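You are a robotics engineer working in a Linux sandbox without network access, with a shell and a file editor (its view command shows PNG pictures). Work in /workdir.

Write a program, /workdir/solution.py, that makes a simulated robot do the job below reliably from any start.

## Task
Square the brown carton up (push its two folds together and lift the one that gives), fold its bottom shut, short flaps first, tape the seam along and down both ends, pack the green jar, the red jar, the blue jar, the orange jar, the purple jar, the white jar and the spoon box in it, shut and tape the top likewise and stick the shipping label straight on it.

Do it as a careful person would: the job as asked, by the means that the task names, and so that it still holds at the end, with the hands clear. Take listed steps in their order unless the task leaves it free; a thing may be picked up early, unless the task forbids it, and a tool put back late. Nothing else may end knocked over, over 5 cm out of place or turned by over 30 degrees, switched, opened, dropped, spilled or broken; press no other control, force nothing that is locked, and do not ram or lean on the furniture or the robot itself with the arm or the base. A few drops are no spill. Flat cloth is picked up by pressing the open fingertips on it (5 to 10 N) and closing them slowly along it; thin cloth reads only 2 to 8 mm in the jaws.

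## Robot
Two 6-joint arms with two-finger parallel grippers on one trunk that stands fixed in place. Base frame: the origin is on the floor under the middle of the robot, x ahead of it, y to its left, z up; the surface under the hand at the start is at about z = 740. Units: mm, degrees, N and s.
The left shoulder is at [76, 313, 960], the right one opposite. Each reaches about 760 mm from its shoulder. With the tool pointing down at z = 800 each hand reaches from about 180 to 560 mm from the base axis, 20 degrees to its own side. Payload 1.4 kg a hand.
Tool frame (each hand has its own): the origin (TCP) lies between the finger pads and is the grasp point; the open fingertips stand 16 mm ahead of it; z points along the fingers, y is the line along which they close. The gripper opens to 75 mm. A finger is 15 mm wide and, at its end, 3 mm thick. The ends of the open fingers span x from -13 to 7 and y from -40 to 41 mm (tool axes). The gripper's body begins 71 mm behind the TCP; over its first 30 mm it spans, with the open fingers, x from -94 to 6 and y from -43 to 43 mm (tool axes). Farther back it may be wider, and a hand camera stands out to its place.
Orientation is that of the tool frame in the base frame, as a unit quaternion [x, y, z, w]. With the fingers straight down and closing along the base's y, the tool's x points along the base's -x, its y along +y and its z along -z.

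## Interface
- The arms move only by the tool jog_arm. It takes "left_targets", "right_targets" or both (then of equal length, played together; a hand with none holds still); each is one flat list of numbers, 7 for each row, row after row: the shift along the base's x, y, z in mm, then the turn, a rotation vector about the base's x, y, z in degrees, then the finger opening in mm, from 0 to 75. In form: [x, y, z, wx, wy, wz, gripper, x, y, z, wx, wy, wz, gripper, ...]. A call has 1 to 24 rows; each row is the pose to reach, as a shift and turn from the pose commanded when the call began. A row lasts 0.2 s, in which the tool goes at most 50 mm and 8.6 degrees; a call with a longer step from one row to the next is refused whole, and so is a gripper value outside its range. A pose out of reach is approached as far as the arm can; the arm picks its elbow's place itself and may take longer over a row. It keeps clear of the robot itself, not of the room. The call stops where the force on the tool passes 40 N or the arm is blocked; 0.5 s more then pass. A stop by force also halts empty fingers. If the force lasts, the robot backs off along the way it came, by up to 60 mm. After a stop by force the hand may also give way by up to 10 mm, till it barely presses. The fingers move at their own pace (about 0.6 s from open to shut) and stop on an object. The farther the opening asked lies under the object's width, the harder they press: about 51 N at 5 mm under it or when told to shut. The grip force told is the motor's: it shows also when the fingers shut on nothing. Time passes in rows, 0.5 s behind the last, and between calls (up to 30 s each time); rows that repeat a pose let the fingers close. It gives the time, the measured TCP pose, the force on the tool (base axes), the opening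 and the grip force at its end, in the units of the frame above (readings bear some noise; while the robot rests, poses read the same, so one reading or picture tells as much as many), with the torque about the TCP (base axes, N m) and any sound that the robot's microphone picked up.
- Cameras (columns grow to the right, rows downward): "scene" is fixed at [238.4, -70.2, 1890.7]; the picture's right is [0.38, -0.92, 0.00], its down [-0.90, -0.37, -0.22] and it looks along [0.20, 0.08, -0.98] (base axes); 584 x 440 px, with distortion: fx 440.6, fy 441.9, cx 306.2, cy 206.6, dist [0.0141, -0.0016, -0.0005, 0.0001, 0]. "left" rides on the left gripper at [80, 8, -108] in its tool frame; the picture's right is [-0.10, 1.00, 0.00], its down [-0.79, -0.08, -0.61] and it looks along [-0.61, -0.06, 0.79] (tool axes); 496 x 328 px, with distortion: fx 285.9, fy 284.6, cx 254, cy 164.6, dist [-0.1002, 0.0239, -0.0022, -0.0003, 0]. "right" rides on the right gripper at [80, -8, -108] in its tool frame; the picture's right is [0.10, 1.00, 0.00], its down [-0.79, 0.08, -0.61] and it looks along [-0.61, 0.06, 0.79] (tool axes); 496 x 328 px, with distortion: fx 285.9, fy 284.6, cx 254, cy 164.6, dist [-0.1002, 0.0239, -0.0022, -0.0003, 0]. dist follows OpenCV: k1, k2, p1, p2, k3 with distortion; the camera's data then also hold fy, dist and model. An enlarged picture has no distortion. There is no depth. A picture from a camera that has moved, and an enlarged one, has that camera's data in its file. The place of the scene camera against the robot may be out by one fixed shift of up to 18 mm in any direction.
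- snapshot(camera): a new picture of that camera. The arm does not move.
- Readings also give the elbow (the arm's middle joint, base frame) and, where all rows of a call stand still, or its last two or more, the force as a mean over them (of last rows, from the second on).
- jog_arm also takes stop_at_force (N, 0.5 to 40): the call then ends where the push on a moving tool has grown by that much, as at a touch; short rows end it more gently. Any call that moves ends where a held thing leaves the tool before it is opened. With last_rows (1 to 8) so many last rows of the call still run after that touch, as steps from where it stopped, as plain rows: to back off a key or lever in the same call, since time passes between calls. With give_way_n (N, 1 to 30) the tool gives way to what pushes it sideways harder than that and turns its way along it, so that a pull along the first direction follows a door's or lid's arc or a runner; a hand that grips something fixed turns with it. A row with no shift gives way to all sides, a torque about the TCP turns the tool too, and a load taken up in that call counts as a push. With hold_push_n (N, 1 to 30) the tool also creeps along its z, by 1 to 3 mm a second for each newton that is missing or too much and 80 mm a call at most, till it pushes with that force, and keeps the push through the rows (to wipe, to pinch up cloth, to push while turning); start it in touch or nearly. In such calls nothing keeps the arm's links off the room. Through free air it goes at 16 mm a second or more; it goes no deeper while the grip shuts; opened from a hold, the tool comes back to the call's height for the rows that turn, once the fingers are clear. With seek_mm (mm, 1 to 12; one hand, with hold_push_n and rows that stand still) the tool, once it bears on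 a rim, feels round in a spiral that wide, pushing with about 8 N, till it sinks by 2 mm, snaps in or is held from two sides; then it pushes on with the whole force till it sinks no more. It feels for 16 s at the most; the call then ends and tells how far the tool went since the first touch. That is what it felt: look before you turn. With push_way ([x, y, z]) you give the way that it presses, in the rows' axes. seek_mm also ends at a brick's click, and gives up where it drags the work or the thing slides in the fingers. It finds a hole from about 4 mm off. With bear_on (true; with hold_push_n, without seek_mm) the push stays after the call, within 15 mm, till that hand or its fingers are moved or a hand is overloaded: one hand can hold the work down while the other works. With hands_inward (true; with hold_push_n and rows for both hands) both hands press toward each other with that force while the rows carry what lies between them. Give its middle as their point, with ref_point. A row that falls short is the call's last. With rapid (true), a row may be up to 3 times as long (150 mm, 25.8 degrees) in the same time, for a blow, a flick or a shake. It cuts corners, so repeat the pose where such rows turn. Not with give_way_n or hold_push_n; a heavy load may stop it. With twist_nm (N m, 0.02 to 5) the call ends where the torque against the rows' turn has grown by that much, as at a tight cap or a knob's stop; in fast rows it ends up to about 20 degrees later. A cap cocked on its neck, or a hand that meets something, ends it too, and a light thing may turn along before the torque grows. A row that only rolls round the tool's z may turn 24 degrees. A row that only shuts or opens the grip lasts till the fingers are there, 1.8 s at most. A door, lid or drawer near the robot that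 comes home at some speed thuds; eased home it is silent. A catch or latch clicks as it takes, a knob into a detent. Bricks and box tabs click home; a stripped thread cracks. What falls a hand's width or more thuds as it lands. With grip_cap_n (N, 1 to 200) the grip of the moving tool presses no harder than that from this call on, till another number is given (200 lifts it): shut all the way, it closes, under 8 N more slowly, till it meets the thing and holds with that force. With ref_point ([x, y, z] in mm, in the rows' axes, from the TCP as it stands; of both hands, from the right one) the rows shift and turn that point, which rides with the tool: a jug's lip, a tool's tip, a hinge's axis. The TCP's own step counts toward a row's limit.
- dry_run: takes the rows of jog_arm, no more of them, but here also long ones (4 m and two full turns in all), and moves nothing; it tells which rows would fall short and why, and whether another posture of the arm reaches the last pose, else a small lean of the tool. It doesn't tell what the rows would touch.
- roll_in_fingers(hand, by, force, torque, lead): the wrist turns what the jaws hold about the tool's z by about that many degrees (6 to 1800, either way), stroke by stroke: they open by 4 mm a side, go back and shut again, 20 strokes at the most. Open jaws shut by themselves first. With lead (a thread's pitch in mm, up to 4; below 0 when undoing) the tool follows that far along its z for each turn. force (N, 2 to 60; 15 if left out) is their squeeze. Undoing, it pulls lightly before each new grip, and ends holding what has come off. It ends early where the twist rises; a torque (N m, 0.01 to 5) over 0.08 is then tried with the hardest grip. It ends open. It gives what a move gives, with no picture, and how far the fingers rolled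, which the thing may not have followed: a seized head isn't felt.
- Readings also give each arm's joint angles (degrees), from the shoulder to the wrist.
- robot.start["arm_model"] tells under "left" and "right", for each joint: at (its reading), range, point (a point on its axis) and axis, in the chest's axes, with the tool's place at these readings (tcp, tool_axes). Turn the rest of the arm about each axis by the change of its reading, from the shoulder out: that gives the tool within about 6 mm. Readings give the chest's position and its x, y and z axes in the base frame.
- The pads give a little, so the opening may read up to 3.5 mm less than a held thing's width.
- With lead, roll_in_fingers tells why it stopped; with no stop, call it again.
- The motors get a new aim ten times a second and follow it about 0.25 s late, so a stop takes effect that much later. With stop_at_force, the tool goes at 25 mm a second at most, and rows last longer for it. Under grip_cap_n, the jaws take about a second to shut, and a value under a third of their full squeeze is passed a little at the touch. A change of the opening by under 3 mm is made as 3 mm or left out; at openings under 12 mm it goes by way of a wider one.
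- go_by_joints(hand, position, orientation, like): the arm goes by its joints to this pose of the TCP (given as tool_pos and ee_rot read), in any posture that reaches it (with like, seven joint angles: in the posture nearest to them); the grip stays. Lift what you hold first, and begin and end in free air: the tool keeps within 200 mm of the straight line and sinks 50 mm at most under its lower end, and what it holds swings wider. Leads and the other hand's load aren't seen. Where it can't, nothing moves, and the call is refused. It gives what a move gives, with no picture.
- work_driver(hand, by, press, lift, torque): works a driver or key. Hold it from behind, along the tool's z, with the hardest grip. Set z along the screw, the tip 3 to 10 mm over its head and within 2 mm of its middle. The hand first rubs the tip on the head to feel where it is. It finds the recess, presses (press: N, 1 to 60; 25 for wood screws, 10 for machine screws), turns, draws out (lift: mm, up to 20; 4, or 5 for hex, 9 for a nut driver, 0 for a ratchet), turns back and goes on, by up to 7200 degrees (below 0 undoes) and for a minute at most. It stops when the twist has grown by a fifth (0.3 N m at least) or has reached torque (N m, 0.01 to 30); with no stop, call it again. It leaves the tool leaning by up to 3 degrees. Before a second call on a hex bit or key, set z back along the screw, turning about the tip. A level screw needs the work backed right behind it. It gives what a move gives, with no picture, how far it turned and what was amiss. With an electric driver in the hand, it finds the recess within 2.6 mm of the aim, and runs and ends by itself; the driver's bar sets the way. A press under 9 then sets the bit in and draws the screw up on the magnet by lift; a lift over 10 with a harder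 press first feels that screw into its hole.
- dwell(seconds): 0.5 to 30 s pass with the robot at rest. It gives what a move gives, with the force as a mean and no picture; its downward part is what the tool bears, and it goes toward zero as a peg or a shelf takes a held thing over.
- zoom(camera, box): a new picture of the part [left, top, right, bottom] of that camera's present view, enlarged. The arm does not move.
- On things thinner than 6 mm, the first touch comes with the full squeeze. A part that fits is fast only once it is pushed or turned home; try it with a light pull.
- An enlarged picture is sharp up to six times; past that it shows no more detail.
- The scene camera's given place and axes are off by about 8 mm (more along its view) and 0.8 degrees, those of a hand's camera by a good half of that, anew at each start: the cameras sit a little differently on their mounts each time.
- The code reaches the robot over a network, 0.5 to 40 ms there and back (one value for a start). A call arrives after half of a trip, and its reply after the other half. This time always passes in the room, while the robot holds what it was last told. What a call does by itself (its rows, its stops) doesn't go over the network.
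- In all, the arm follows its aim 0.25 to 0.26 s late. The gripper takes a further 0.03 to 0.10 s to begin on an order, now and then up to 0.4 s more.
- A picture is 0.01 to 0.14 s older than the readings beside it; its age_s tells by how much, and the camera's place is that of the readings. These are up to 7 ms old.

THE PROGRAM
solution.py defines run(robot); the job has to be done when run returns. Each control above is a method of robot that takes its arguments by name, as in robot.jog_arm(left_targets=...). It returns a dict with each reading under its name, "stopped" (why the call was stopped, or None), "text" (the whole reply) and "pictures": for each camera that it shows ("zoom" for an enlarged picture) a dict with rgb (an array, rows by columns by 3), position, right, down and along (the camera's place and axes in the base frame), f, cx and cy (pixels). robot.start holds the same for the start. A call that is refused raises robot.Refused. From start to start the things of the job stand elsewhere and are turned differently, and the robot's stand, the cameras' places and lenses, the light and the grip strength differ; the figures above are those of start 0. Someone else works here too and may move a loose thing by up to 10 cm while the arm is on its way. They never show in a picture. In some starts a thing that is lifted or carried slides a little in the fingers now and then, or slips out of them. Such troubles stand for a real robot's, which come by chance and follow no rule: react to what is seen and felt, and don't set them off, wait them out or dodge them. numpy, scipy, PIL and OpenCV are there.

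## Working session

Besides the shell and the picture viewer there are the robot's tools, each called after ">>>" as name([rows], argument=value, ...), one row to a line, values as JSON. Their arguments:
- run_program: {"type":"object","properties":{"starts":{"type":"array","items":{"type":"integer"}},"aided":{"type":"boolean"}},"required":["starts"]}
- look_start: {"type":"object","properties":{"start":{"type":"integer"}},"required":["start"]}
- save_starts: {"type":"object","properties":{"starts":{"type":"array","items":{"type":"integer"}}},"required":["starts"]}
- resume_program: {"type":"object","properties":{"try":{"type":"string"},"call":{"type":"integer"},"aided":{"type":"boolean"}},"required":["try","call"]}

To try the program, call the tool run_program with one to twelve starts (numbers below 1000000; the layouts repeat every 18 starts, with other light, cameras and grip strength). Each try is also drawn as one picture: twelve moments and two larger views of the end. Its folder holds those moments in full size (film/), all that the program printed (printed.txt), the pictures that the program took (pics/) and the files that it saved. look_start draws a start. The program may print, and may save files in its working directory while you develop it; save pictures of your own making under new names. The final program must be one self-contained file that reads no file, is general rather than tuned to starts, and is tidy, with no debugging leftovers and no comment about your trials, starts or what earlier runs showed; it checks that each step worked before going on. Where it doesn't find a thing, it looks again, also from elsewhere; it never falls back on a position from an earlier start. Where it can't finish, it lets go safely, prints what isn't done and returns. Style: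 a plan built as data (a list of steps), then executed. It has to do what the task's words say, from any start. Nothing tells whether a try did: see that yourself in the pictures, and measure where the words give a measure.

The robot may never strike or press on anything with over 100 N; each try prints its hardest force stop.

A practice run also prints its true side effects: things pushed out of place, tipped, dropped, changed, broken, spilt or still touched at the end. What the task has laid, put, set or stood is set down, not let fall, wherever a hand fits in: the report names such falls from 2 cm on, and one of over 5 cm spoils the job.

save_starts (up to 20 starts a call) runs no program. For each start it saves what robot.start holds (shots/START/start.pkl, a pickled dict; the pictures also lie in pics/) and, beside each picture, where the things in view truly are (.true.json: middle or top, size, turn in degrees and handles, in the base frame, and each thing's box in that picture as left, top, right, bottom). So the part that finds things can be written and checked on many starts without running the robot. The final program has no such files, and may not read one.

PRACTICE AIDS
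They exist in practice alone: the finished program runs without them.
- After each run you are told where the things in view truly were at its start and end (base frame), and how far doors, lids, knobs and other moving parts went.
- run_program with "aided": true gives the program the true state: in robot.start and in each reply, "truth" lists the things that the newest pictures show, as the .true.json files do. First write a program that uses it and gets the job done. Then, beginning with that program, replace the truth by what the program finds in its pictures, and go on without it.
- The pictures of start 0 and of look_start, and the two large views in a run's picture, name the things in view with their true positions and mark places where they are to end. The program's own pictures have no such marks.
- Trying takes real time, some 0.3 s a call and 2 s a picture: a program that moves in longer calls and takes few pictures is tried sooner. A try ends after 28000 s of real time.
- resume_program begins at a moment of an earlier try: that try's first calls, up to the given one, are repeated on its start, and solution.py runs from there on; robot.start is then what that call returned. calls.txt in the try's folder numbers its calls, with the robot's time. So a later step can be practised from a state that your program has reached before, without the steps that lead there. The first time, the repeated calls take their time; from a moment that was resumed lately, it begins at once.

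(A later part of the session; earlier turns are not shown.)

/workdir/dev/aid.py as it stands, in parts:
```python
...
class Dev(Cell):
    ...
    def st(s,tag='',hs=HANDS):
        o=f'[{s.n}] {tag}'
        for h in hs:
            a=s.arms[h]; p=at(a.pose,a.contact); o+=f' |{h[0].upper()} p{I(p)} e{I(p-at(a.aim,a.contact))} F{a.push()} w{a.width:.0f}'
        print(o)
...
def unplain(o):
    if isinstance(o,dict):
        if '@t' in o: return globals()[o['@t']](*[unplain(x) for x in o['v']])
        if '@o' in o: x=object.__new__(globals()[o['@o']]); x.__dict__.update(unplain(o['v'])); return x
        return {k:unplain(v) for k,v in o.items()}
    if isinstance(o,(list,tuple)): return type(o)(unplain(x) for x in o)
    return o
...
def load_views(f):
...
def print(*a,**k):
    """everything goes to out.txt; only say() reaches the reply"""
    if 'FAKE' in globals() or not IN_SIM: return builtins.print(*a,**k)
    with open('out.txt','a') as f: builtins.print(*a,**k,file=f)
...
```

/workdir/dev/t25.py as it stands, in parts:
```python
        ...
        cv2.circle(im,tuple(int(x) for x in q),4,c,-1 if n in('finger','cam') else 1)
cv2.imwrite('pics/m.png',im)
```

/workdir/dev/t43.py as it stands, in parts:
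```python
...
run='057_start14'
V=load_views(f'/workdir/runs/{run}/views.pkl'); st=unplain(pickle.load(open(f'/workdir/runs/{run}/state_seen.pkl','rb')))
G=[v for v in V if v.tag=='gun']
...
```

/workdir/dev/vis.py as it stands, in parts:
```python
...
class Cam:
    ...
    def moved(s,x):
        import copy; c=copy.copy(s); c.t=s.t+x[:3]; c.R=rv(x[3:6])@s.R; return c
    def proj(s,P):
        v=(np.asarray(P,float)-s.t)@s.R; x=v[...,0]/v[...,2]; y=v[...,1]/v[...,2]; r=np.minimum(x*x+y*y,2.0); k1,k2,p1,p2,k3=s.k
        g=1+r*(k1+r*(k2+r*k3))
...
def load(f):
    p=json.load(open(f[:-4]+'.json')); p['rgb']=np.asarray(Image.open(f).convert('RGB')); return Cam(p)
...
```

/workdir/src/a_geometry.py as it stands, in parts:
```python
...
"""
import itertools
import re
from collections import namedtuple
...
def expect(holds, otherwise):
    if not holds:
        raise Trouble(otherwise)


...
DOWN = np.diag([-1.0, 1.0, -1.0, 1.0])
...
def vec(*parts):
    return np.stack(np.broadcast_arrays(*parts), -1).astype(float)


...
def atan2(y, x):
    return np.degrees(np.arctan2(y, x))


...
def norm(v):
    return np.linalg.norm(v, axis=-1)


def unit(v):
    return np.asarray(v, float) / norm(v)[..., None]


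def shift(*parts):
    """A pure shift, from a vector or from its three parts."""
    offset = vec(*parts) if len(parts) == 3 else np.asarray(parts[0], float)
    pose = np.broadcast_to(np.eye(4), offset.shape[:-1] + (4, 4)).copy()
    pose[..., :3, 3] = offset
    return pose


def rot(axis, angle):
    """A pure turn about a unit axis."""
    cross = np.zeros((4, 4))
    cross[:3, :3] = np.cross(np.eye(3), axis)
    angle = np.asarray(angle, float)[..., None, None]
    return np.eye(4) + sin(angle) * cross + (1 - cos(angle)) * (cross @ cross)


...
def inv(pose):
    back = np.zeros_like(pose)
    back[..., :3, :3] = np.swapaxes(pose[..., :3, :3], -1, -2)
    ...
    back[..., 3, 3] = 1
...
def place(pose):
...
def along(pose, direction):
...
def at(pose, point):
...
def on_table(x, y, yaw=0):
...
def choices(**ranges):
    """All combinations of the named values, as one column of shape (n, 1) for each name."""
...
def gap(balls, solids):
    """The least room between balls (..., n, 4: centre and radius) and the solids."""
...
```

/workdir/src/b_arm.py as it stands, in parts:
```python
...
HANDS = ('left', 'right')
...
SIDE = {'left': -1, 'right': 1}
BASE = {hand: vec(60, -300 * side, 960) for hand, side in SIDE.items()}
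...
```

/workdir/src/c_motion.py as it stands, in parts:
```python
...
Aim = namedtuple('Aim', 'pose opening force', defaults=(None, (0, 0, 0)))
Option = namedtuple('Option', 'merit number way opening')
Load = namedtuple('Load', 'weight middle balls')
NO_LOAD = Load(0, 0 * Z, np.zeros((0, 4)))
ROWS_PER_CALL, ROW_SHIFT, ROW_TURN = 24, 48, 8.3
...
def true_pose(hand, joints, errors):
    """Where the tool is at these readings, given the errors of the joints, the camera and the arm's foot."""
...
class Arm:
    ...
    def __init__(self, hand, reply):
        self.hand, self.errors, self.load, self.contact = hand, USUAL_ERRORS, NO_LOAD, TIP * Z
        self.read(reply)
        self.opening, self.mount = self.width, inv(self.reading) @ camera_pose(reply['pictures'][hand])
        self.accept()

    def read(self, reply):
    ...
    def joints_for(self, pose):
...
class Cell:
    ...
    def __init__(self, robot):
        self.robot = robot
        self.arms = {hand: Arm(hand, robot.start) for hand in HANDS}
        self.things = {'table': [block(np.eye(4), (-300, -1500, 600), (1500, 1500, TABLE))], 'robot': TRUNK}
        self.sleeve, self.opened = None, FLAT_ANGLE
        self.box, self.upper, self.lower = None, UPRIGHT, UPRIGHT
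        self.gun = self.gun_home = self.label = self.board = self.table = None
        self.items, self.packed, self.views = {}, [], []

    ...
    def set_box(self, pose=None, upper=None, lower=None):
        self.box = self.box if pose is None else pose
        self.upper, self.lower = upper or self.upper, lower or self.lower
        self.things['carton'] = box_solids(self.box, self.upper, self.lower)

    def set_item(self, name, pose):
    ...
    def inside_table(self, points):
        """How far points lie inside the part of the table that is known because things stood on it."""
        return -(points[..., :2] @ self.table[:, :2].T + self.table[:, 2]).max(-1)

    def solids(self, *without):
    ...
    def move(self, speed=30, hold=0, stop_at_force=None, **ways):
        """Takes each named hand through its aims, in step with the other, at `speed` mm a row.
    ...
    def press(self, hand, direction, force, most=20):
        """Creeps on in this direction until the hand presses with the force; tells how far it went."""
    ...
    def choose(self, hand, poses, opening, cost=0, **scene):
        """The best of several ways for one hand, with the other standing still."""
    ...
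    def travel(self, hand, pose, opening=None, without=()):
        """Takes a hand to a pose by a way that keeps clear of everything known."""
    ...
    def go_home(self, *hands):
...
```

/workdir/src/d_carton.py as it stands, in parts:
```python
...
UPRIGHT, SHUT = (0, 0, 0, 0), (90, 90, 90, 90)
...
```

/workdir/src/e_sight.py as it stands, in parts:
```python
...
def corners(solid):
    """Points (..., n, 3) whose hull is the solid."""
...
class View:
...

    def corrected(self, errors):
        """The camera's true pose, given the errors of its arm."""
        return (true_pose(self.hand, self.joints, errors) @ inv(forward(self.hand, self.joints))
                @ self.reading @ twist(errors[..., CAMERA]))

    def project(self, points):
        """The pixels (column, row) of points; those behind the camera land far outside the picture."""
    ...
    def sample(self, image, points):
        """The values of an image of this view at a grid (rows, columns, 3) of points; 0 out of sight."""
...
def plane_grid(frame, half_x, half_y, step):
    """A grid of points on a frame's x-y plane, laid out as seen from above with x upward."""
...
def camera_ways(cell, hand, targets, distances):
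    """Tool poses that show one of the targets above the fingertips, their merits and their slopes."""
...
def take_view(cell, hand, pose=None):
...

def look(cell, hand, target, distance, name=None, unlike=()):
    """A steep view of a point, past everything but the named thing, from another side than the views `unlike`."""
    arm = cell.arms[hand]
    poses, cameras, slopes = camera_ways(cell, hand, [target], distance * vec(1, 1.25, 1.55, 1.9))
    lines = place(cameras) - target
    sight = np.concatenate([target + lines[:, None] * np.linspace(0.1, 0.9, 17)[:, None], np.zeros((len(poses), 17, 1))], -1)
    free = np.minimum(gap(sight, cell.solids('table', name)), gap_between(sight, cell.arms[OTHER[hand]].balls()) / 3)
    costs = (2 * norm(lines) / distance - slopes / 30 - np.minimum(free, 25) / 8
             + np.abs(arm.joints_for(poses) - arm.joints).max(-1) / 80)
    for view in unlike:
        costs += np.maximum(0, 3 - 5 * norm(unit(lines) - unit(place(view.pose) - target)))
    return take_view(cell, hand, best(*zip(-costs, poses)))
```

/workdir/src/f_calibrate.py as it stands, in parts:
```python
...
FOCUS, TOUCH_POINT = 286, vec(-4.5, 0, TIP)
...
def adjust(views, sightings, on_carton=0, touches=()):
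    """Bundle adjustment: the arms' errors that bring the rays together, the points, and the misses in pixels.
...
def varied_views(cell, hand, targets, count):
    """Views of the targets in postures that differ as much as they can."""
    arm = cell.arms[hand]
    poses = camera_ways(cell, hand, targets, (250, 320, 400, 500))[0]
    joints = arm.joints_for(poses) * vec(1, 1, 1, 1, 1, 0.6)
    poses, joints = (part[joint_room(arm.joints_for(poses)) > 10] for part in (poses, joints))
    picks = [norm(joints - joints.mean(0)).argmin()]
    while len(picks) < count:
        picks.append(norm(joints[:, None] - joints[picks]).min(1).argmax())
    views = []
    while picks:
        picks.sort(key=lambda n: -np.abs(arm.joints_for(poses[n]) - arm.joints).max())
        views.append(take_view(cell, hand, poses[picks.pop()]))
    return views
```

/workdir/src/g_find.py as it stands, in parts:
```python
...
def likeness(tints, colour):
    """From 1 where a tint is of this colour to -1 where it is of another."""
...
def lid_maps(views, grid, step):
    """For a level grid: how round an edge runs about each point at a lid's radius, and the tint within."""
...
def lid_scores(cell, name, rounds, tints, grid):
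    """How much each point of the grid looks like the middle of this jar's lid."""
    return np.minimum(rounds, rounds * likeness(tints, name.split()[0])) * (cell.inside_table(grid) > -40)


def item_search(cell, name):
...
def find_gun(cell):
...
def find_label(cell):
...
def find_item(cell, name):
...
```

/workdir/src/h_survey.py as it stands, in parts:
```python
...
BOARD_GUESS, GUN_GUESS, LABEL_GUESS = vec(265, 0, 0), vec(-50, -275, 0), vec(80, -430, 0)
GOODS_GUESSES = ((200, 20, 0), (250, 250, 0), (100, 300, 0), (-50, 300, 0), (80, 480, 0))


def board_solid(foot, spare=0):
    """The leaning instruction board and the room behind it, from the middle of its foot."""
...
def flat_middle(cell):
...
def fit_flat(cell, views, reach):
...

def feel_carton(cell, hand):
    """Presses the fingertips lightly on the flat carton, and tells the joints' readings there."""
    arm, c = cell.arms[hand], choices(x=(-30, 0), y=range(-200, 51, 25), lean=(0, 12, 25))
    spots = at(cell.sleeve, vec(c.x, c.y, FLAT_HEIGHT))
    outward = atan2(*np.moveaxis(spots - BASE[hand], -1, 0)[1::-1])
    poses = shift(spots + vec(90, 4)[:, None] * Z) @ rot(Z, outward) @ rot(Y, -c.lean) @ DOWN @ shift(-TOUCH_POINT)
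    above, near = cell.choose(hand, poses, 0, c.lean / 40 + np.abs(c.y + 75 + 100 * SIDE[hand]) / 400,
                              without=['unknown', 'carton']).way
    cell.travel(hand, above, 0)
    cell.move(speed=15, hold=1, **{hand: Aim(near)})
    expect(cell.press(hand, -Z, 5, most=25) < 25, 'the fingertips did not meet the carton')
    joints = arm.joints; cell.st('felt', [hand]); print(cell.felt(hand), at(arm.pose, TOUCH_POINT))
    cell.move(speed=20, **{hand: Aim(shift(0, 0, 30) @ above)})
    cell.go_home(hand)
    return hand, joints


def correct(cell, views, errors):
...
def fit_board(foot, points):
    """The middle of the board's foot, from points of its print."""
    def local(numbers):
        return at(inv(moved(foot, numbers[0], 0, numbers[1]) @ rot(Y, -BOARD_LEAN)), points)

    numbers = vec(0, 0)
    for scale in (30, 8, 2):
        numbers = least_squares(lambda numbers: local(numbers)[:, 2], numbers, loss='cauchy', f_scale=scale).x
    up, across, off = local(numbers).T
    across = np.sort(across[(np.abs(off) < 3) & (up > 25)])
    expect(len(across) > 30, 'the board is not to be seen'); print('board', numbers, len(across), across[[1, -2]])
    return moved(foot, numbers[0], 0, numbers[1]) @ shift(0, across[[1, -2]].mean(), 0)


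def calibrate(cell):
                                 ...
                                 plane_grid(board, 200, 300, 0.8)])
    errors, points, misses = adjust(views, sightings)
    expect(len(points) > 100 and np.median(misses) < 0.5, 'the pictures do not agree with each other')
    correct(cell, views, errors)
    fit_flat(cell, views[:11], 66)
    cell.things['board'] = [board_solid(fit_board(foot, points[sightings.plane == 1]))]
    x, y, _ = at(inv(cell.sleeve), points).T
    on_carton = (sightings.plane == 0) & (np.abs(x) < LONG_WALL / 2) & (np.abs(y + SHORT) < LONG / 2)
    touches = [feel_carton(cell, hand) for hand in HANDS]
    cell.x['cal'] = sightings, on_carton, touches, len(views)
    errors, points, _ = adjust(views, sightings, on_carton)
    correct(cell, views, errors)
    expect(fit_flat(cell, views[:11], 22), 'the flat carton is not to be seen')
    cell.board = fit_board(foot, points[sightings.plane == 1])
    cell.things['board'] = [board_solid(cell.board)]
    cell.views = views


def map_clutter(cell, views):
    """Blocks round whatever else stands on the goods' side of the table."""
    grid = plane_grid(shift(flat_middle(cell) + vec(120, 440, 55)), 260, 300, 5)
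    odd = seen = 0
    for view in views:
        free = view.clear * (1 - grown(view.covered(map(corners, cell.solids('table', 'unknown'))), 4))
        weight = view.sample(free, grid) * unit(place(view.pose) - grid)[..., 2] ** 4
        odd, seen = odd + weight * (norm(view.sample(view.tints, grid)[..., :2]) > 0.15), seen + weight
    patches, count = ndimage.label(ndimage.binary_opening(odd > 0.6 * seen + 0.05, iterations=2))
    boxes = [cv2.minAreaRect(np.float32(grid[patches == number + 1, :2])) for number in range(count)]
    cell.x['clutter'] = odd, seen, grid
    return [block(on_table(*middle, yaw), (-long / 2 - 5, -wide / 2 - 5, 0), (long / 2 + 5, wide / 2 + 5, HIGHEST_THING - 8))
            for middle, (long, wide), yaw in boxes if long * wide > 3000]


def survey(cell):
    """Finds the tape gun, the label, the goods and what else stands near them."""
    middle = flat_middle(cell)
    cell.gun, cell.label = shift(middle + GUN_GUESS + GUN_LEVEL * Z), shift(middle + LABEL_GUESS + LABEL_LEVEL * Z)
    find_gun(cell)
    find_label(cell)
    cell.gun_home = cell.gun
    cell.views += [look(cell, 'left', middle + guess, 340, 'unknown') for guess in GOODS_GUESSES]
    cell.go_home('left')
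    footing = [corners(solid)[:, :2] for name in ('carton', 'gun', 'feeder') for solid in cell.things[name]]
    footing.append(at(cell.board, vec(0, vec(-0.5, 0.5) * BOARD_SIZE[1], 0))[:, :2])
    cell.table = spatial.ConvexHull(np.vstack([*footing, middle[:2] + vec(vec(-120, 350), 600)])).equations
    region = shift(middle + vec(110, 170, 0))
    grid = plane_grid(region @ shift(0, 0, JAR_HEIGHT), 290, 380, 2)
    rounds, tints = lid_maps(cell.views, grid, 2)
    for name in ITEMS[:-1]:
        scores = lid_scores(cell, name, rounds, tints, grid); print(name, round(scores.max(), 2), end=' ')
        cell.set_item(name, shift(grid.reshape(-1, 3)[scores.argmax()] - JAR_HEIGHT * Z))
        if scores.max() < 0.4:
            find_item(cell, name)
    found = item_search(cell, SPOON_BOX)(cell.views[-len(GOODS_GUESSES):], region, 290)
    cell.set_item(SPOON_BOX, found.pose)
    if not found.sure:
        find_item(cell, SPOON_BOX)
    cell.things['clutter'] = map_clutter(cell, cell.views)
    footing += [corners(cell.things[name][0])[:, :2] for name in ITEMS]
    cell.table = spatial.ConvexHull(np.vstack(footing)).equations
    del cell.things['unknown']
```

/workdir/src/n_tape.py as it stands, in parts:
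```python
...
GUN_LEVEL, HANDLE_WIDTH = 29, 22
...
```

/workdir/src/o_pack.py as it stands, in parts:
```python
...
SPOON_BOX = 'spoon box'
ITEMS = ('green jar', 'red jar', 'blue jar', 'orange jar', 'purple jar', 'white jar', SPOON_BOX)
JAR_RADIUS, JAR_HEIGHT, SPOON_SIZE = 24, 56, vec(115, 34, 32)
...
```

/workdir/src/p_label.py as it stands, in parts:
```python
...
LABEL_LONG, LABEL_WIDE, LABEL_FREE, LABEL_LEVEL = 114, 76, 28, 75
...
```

```bash
cd /workdir; for s in 0 2 3 5 6 7 8 9 10 11; do echo "== $s"; grep -v "^\[.*felt\|mark" runs/058_start$s/out.txt | cut -c1-260; done
```

```text
== 0
board [-14.8   1.2] 265 [-184.7  186. ]
[ 1.3 -0.8 -5.4] [439.2 -23.4 750.2]
[ 1.1  0.5 -6.7] [ 439.1 -223.8  749.3]
board [-14.4   1.1] 265 [-184.6  186. ]
calibrated 207.3 235.07049465179443
green jar 0.87 red jar 0.86 blue jar 0.8 orange jar 0.87 purple jar 0.76 white jar 0.68 surveyed 252.8 283.8399016857147
gauge[3.6 0.8 0.2] gre[-0 -1] red[2 -1] blu[-2 1] ora[0 1] pur[-1 2] whi[-0 -0] spo[1 0] fla[1 -2] gun[1 1] lab[-1 -1] yaw[ 0.2 -0.4  0.4  0.2]
table left [418.6  99.4 738.1] [ 1.3 -0.3 -6.3]
table right [ 379.2 -340.4  739.2] [ 0.8  0.1 -6.6]
== 2
board [9.5 1.8] 248 [-174.   196.1]
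[-0.7 -0.1 -6.5] [369.9 159.9 749.4]
[-0.8 -1.1 -5.1] [377.8 -40.5 750.1]
board [10.1  1.8] 255 [-173.9  196.1]
calibrated 199.9 223.81327104568481
green jar 0.76 red jar 0.85 blue jar 0.83 orange jar 0.85 purple jar 0.81 white jar 0.56 surveyed 246.9 275.06882548332214
gauge[-2.6 -0.8 -0.1] gre[-0 1] red[-0 -1] blu[-1 -0] ora[-0 0] pur[1 1] whi[-1 -1] spo[1 0] fla[0 0] gun[1 -0] lab[-0 -1] yaw[ 0.1 -0.3  0.3 -0.6]
table left [479.6 280.9 737.5] [ 0.2  0.1 -6.4]
table right [ 339.3 -159.7  739.4] [-1.1 -1.2 -5. ]
== 3
board [112.4   1.3] 206 [-223.2  100.2]
[-0.5 -0.  -7.9] [273.5 246.3 747.6]
[-0.2 -0.4 -6.4] [254.   46.9 748.3]
board [111.2   1.5] 193 [-223.6   99.7]
calibrated 211.5 263.0606861114502
green jar 0.84 red jar 0.86 blue jar 0.82 orange jar 0.82 purple jar 0.79 white jar 0.55 surveyed 278.9 336.75400495529175
gauge[-8.2 -2.7  0.1] gre[-0 0] red[-0 1] blu[3 -2] ora[0 0] pur[-1 -2] whi[-1 0] spo[2 1] fla[-2 1] gun[1 -0] lab[0 -1] yaw[ 0.4 -0.4 -0.1  1.6]
table left [420.1 180.5 736.8] [-2.   1.  -6.4]
table right [399.4  -0.  737.1] [ 0.8  0.4 -6.6]
== 5
board [5.9 1. ] 164 [-152.5  214.8]
[ 0.8 -0.4 -5.6] [447.9 -16.8 751. ]
[ 1.8  0.2 -6.2] [ 449.7 -217.2  749.5]
board [6.6 1. ] 166 [-152.5  214.8]
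calibrated 224.0 280.1094126701355
green jar 0.74 red jar 0.81 blue jar 0.84 orange jar 0.79 purple jar 0.75 white jar 0.59 surveyed 270.2 334.9560089111328
gauge[-3.9 -1.3 -0.5] gre[-2 0] red[1 -0] blu[-0 1] ora[1 0] pur[-0 1] whi[-0 -0] spo[0 0] fla[1 -1] gun[0 -0] lab[-0 -2] yaw[ 0.2 -0.2 -0.9 -1. ]
table left [419.4 119.9 738.4] [-1.2  0.7 -5.8]
table right [ 379.9 -339.9  739.1] [-0.1  0.1 -8. ]
== 6
board [-23.4   2.7] 215 [-174.8  141.2]
[-0.6  0.7 -5.8] [334.8  31.5 750.8]
[-0.9 -0.5 -5.9] [ 364.7 -168.4  751.2]
board [-21.1   2.5] 242 [-174.6  142. ]
calibrated 200.8 255.6840374469757
green jar 0.65 red jar 0.82 blue jar 0.89 orange jar 0.93 purple jar 0.82 white jar 0.59 surveyed 247.9 308.2472276687622
gauge[ 8.7 -0.6  0.1] gre[1 -0] red[0 1] blu[-1 -1] ora[-1 -0] pur[-0 0] whi[0 -2] spo[-0 -1] fla[-0 3] gun[0 1] lab[0 0] yaw[ 0.1 -0.6 -0.3 -1. ]
table left [380.1 140.4 738.2] [-0.1  0.4 -6. ]
table right [ 518.9 -220.   736.9] [-2.5 -0.7 -5.7]
== 7
board [-16.7   2.7] 236 [-156.4  188.9]
[ 0.1 -1.1 -6.1] [304.9  36.1 750.9]
[ 0.9 -0.2 -5.3] [ 304.3 -165.6  752.5]
board [-14.    2.5] 259 [-156.3  189.1]
calibrated 203.4 232.9051480293274
green jar 0.83 red jar 0.85 blue jar 0.9 orange jar 0.85 purple jar 0.77 white jar 0.58 surveyed 247.7 283.2056255340576
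gauge[11.3 -2.9 -0.5] gre[-1 -1] red[2 1] blu[0 0] ora[-1 -0] pur[1 0] whi[-0 0] spo[1 -0] fla[-1 1] gun[-0 -0] lab[0 -1] yaw[ 0.7 -0.9  0.1  1.2]
table left [338.4 141.3 737.9] [ 0.9 -0.1 -6.5]
table right [ 459.8 -119.9  737.3] [-2.  -1.6 -6. ]
== 8
board [51.   1.4] 243 [-170.5  196. ]
[-0.8  0.7 -6.3] [328.   89.7 747.1]
[ 1.   1.2 -5.1] [ 351.9 -111.5  747.8]
board [49.8  1.4] 226 [-170.5  194.6]
calibrated 206.9 217.10130381584167
green jar 0.82 red jar 0.88 blue jar 0.8 orange jar 0.81 purple jar 0.79 white jar 0.68 surveyed 263.2 277.135315656662
gauge[-3.1 -1.5 -0.2] gre[-0 1] red[0 -0] blu[0 0] ora[-1 -0] pur[-1 0] whi[-0 0] spo[1 -0] fla[1 1] gun[1 -1] lab[-1 -1] yaw[-0.3  0.3 -0.5  4.1]
table left [339.4 201.3 738.3] [-1.5  0.4 -6.5]
table right [ 299.  -220.   739.1] [ 0.   0.6 -6.6]
== 9
board [-58.2   8.4] 283 [-201.6  134.4]
[ 0.5 -0.4 -6. ] [390.3 172.5 749.3]
[-1.9 -1.4 -5.8] [446.4 -45.  749.5]
board [-56.8   8.2] 296 [-201.2  135. ]
calibrated 212.8 225.49794459342957
green jar 0.88 red jar 0.85 blue jar 0.21 orange jar 0.83 purple jar 0.77 white jar 0.48 surveyed 277.5 288.1073851585388
gauge[ 5.1 -1.8  0.1] gre[-0 0] red[2 1] blu[-0 0] ora[0 -1] pur[-2 1] whi[-1 -3] spo[0 0] fla[-1 1] gun[1 -1] lab[0 -0] yaw[ 0.5 -0.7 -0.9 -0.3]
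table left [279.4  40.6 738.4] [-0.4  0.2 -6.4]
table right [279.5  39.8 739.6] [ 0.  -0.6 -5.6]
== 10
board [38.1 -9.2] 189 [-137.9  191. ]
[ 0.7 -0.6 -5.5] [305.7 149.3 749.8]
[ 1.3  0.8 -6.3] [291.1 -50.  751.1]
board [40.9 -9.4] 199 [-138.   191.1]
calibrated 205.3 255.9831566810608
green jar 0.67 red jar 0.81 blue jar 0.88 orange jar 0.86 purple jar 0.78 white jar 0.67 surveyed 276.7 338.33970832824707
gauge[10.3  1.6 -0.2] gre[-0 1] red[1 -1] blu[1 -0] ora[0 1] pur[-1 0] whi[-0 -1] spo[-0 0] fla[-2 -0] gun[1 -0] lab[0 0] yaw[ 0.6 -0.3  1.1  0.2]
table left [460.2  80.4 735.2] [-0.3  0.1 -5.3]
table right [440.3 -39.  736.5] [-3.5 -2.2 -5.8]
== 11
board [-64.3   4.2] 269 [-179.7  199.1]
[-1.7  0.4 -6.1] [407.4 152.3 747.9]
[-0.5 -0.4 -5.2] [495.  -55.1 749.4]
board [-64.5   4.1] 261 [-179.6  199.1]
calibrated 201.5 219.22000885009766
green jar 0.49 red jar 0.33 blue jar 0.83 orange jar 0.83 purple jar 0.74 white jar 0.69 surveyed 293.3 303.3714864253998
gauge[9.1 0.6 0.4] gre[6 -2] red[127 77] blu[-1 1] ora[-0 -1] pur[-1 0] whi[-1 -1] spo[-1 -1] fla[0 -0] gun[2 0] lab[-0 1] yaw[ 0.3 -0.6 -0.3  1.2]
table left [318.8   0.2 738.4] [ 0.4 -0.5 -5.2]
table right [319.4 -20.  739.4] [-0.4 -0.9 -5.7]
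```

```bash
cd /workdir; cat > dev/t44.py <<'E'
import sys; sys.path.insert(0,'/workdir'); from solution import *
run=sys.argv[1]
V=load_views(f'/workdir/runs/{run}/views.pkl'); st=unplain(pickle.load(open(f'/workdir/runs/{run}/state_seen.pkl','rb')))
print(len(V),[(k,v.hand[0]) for k,v in enumerate(V)][28:])
ims=[]
for k,v in enumerate(V):
    if k>=34 and v.hand=='left':
        im=np.ascontiguousarray(v.rgb[...,::-1]*(0.5+0.5*v.clear[...,None])).astype('uint8')
        for n,p in st['items'].items(): cv2.putText(im,n[0],tuple(int(x) for x in v.project(place(p)+56*Z)),0,.6,(0,0,255),2)
        cv2.putText(im,str(k),(5,20),0,.7,(0,255,255),2); ims.append(im)
while len(ims)%3: ims.append(0*ims[0])
cv2.imwrite('pics/m.png',cv2.resize(np.vstack([np.hstack(ims[i:i+3]) for i in range(0,len(ims),3)]),None,fx=.8,fy=.8,interpolation=cv2.INTER_AREA))
E
python3 dev/t44.py 058_start11
```

```text
44 [(28, 'r'), (29, 'r'), (30, 'r'), (31, 'r'), (32, 'r'), (33, 'r'), (34, 'l'), (35, 'l'), (36, 'l'), (37, 'l'), (38, 'l'), (39, 'l'), (40, 'l'), (41, 'l'), (42, 'l'), (43, 'l')]
```

View /workdir/pics/m.png

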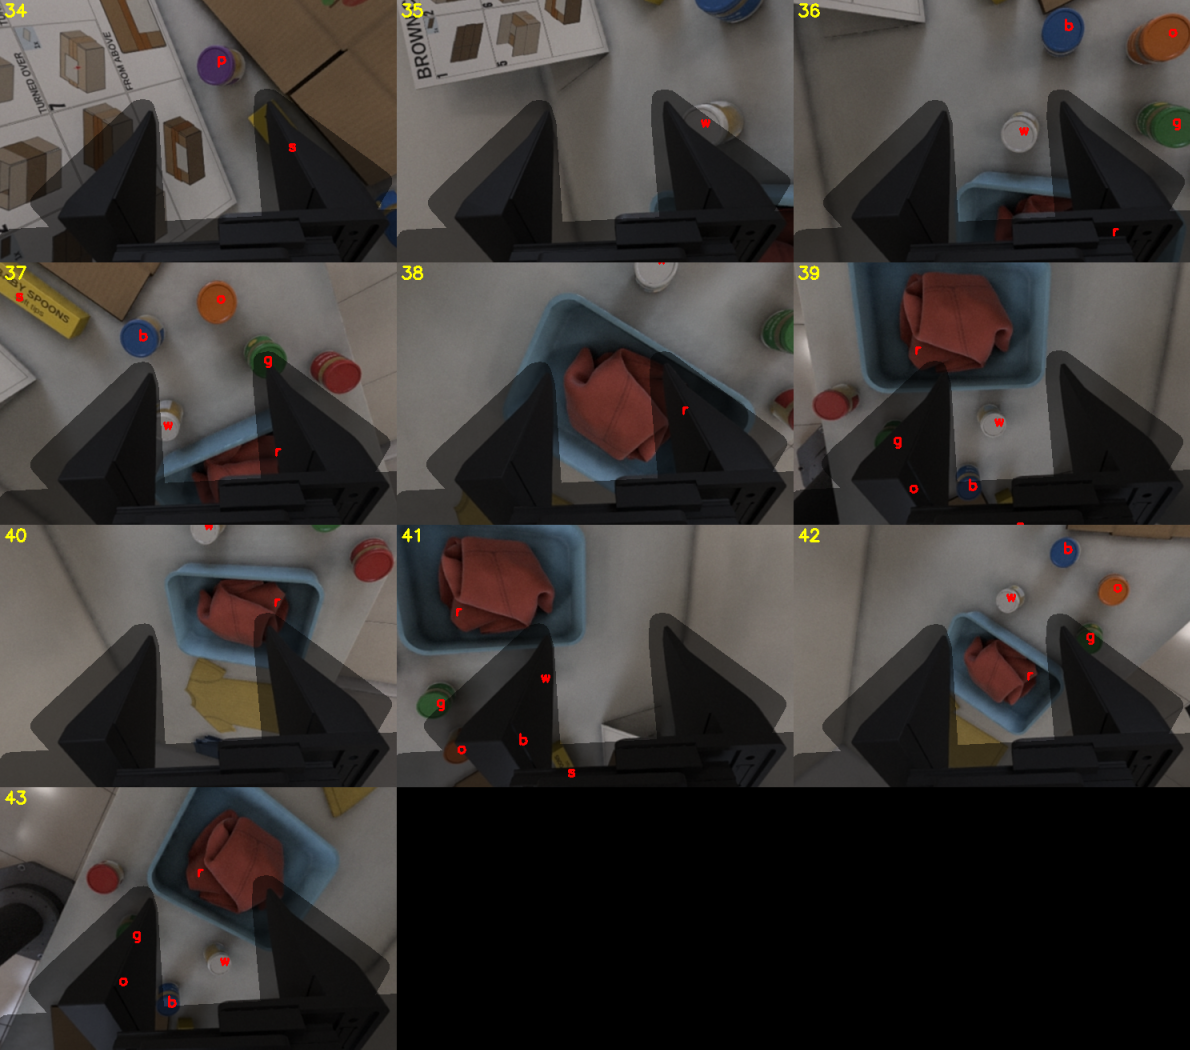

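```bash
cd /workdir; cp -r src /tmp/src_0820; python3 - <<'E'
import re
def sub(f,a,b,n=1):
    s=open(f).read(); assert a in s,(f,a); open(f,'w').write(s.replace(a,b) if n==0 else s.replace(a,b,n))
sub('src/a_geometry.py','import itertools\n','import copy\nimport itertools\n')
f='src/c_motion.py'
sub(f,"""Load = namedtuple('Load', 'weight middle balls')
NO_LOAD = Load(0, 0 * Z, np.zeros((0, 4)))""","""Load = namedtuple('Load', 'name grasp weight middle balls')
NO_LOAD = Load(None, None, 0, 0 * Z, np.zeros((0, 4)))""")
sub(f,"self.opening, self.mount = self.width, inv(","self.opening, self.mount = 75, inv(")
sub(f,"""        self.box = self.box if pose is None else pose
        self.upper, self.lower = upper or self.upper, lower or self.lower
""","""        \"\"\"Notes where the box is and how its flaps stand; a box that is turned over swaps its two ends.\"\"\"
        self.box = self.box if pose is None else pose
        self.upper, self.lower = upper or self.upper, lower or self.lower
        if self.box[2, 2] < -0.5:
            self.box, self.upper, self.lower = self.box @ rot(X, 180), self.lower, self.upper
            self.bottom_up = not self.bottom_up
""")
sub(f,"self.box, self.upper, self.lower = None, UPRIGHT, UPRIGHT\n","self.box, self.upper, self.lower, self.bottom_up = None, UPRIGHT, UPRIGHT, False\n")
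sub(f,"""        return -(points[..., :2] @ self.table[:, :2].T + self.table[:, 2]).max(-1)
""","""        return np.minimum(points[..., :2] - self.table[0], self.table[1] - points[..., :2]).min(-1)

    def supposed(self, without=(), box=None, upper=None):
        \"\"\"A copy to plan with: without some things, or with the box or its flaps set otherwise.\"\"\"
        cell = copy.copy(self)
        cell.things = {name: solids for name, solids in self.things.items() if name not in without}
        cell.items = dict(self.items)
        if box is not None or upper is not None:
            cell.set_box(box, upper)
        return cell
""")
f='src/f_calibrate.py'
sub(f,"""    views = []
    while picks:
        picks.sort(key=lambda n: -np.abs(arm.joints_for(poses[n]) - arm.joints).max())
        views.append(take_view(cell, hand, poses[picks.pop()]))
    return views""","""    return take_views(cell, hand, poses[picks])
""")
f='src/e_sight.py'
sub(f,"""def look(cell""","""def take_views(cell, hand, poses):
    \"\"\"Views from all these poses, the nearest first.\"\"\"
    arm, poses, views = cell.arms[hand], list(poses), []
    while poses:
        poses.sort(key=lambda pose: -np.abs(arm.joints_for(pose) - arm.joints).max())
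        views.append(take_view(cell, hand, poses.pop()))
    return views


def scan(cell, like, points, count):
    \"\"\"Views that between them show all the points from high above, by the hand that took the view `like`.\"\"\"
    poses, cameras, _ = camera_ways(cell, like.hand, points[::len(points) // 30], (320, 420))
    local = at(inv(cameras)[:, None], points)
    shown = like.sample(cv2.erode(like.clear, np.ones((31, 31)), borderValue=0), at(like.pose, local))
    worth = shown * unit(place(cameras)[:, None] - points)[..., 2] ** 4 * np.minimum(1, 400 / norm(local)) ** 2
    picks = []
    for _ in range(count):
        picks.append(np.exp(-3 * (worth + worth[picks].sum(0))).sum(-1).argmin())
    return take_views(cell, like.hand, poses[picks])


def look(cell""")
f='src/h_survey.py'
s=open(f).read()
a=s.index('def feel_carton'); b=s.index('def correct')
s=s[:a]+s[b:]
s=s.replace("GOODS_GUESSES = ((200, 20, 0), (250, 250, 0), (100, 300, 0), (-50, 300, 0), (80, 480, 0))\n","")
s=s.replace("; print('board', numbers, len(across), across[[1, -2]])","")
a=s.index("    touches = [feel_carton"); b=s.index('def map_clutter')
s=s[:a]+'''    cell.views, cell.sightings, cell.on_carton = views, sightings, on_carton
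    settle(cell)


def settle(cell, touches=()):
    """Works out the arms' errors from all that is known, and with them the carton's and the board's places."""
    errors, points, _ = adjust(cell.views, cell.sightings, cell.on_carton, touches)
    correct(cell, cell.views, errors)
    expect(fit_flat(cell, cell.views[:11], 22), 'the flat carton is not to be seen')
    cell.board = fit_board(shift(flat_middle(cell) + BOARD_GUESS), points[cell.sightings.plane == 1])
    cell.things['board'] = [board_solid(cell.board)]


'''+s[b:]
s=s.replace("    cell.x['clutter'] = odd, seen, grid\n","")
a=s.index("def survey")
s=s[:a]+'''def footing(cell, names):
    """The corners of the part of the table that these things span."""
    points = np.vstack([corners(solid) for name in names for solid in cell.things[name]])[:, :2]
    return np.array([points.min(0), points.max(0)])


def survey(cell):
    """Finds the tape gun, the label, the goods and what else stands near them."""
    middle = flat_middle(cell)
    cell.gun, cell.label = shift(middle + GUN_GUESS + GUN_LEVEL * Z), shift(middle + LABEL_GUESS + LABEL_LEVEL * Z)
    find_gun(cell)
    find_label(cell)
    cell.gun_home = cell.gun
    near, right = footing(cell, ['carton'])[0]
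    cell.table = np.array([(near, right), (place(cell.board)[0] + 120, middle[1] + 540)])
    region = on_table(*cell.table.mean(0))
    points = plane_grid(region, *np.diff(cell.table, axis=0)[0] / 2, 30).reshape(-1, 3)
    bare = gap(np.c_[points, 0 * points[:, 0]][:, None], cell.solids('table', 'unknown')) > 15
    views = scan(cell, cell.views[0], points[bare] + JAR_HEIGHT * Z, 8)
    cell.go_home('left')
    grid = plane_grid(region @ shift(0, 0, JAR_HEIGHT), 320, 400, 2)
    rounds, tints = lid_maps(cell.views + views, grid, 2)
    for name in ITEMS[:-1]:
        scores = lid_scores(cell, name, rounds, tints, grid)
        print(name, round(scores.max(), 2), end=' ')  #dbg
        cell.set_item(name, shift(grid.reshape(-1, 3)[scores.argmax()] - JAR_HEIGHT * Z))
        if scores.max() < 0.45:
            find_item(cell, name)
    found = item_search(cell, SPOON_BOX)(views, region, 330)
    cell.set_item(SPOON_BOX, found.pose)
    if not found.sure:
        find_item(cell, SPOON_BOX)
    cell.things['clutter'] = map_clutter(cell, views)
    cell.table = footing(cell, ('carton', 'feeder', *ITEMS))
    del cell.things['unknown']


def touch_table(cell, hand, wish):
    """Presses the fingertips lightly on a bare spot near the wished one, and tells the joints' readings there."""
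    c = choices(x=range(200, 620, 20), y=range(-500, 501, 20))
    spots = on_table(c.x, c.y, atan2(c.y - BASE[hand][1], c.x - BASE[hand][0]))
    costs = np.where(cell.inside_table(place(spots)) > -10, norm(place(spots) - wish) / 150, np.inf)
    above, near = cell.choose(hand, spots @ shift(0, 0, vec(70, 5)) @ DOWN @ shift(-TOUCH_POINT), 0, costs).way
    cell.travel(hand, above, 0)
    cell.move(speed=15, hold=1, **{hand: Aim(near)})
    expect(cell.press(hand, -Z, 5, most=20) < 20, 'the fingertips did not meet the table')
    joints = cell.arms[hand].joints
    print('touch', hand, at(cell.arms[hand].pose, TOUCH_POINT))  #dbg
    cell.move(speed=20, **{hand: Aim(above)})
    return hand, joints


def feel_table(cell):
    """Touches the table near and far with each hand, which settles the heights of the fingertips."""
    touches = []
    for hand in HANDS:
        touches += [touch_table(cell, hand, flat_middle(cell) + vec(x, -SIDE[hand] * y, 0))
                    for x, y in ((-110, 220), (150, 130))]
        cell.go_home(hand)
    settle(cell, touches)
    print('after', [at(true_pose(h, j, cell.arms[h].errors), TOUCH_POINT)[2].round(1) for h, j in touches])  #dbg
'''
open(f,'w').write(s)
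sub('src/g_find.py',"(cell.inside_table(grid) > -40)","(cell.inside_table(grid) > -30)")
E
cat > dev/t45.py <<'E'
import sys,glob; sys.path.insert(0,'/workdir'); from solution import *
# single-view lid scores: at the true place and the best elsewhere
res={}
for run in sorted(glob.glob('runs/058_*/state_seen.pkl'))[::2]+['runs/058_start11/state_seen.pkl']:
    V=load_views(run.replace('state_seen','views')); st=unplain(pickle.load(open(run,'rb')))
    for v in V[34:]:
        c=place(v.pose); d=along(v.pose,unit(vec(0,-.23,1))); tgt=c+d*(796-c[2])/d[2]
        grid=plane_grid(shift(tgt),160,160,1); R,T=lid_maps([v],grid,1)
        for n in ITEMS[:-1]:
            s=np.minimum(R,R*likeness(T,n.split()[0])); p=at(inv(st['gauge']),st['truth'][n]['centre']); near=norm((grid-p)[...,:2])<12
            good=norm((p-tgt)[:2])<90 and v.sample(v.clear,plane_grid(shift(*p[:2],796),26,26,4)).min()>.99
            res.setdefault(n,[[],[]]); res[n][1].append(s[~near].max())
            if good: res[n][0].append(s[near].max())
for n,(a,b) in res.items(): print(n,np.sort(a).round(2).tolist(),'false',np.sort(b)[-5:].round(2).tolist())
E
python3 dev/t45.py
```

```text
green jar [0.98] false [0.43, 0.48, 0.5, 0.52, 0.54]
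red jar [0.98] false [0.52, 0.53, 0.53, 0.55, 0.57]
blue jar [0.95, 0.97] false [0.5, 0.51, 0.51, 0.51, 0.59]
orange jar [0.97, 0.98, 0.98, 0.98, 0.99] false [0.42, 0.45, 0.46, 0.46, 0.47]
purple jar [0.94, 0.95, 0.95] false [0.46, 0.46, 0.47, 0.47, 0.55]
white jar [0.68, 0.68, 0.7, 0.81, 0.84, 0.84, 0.85, 0.85] false [0.42, 0.46, 0.47, 0.48, 0.5]
```

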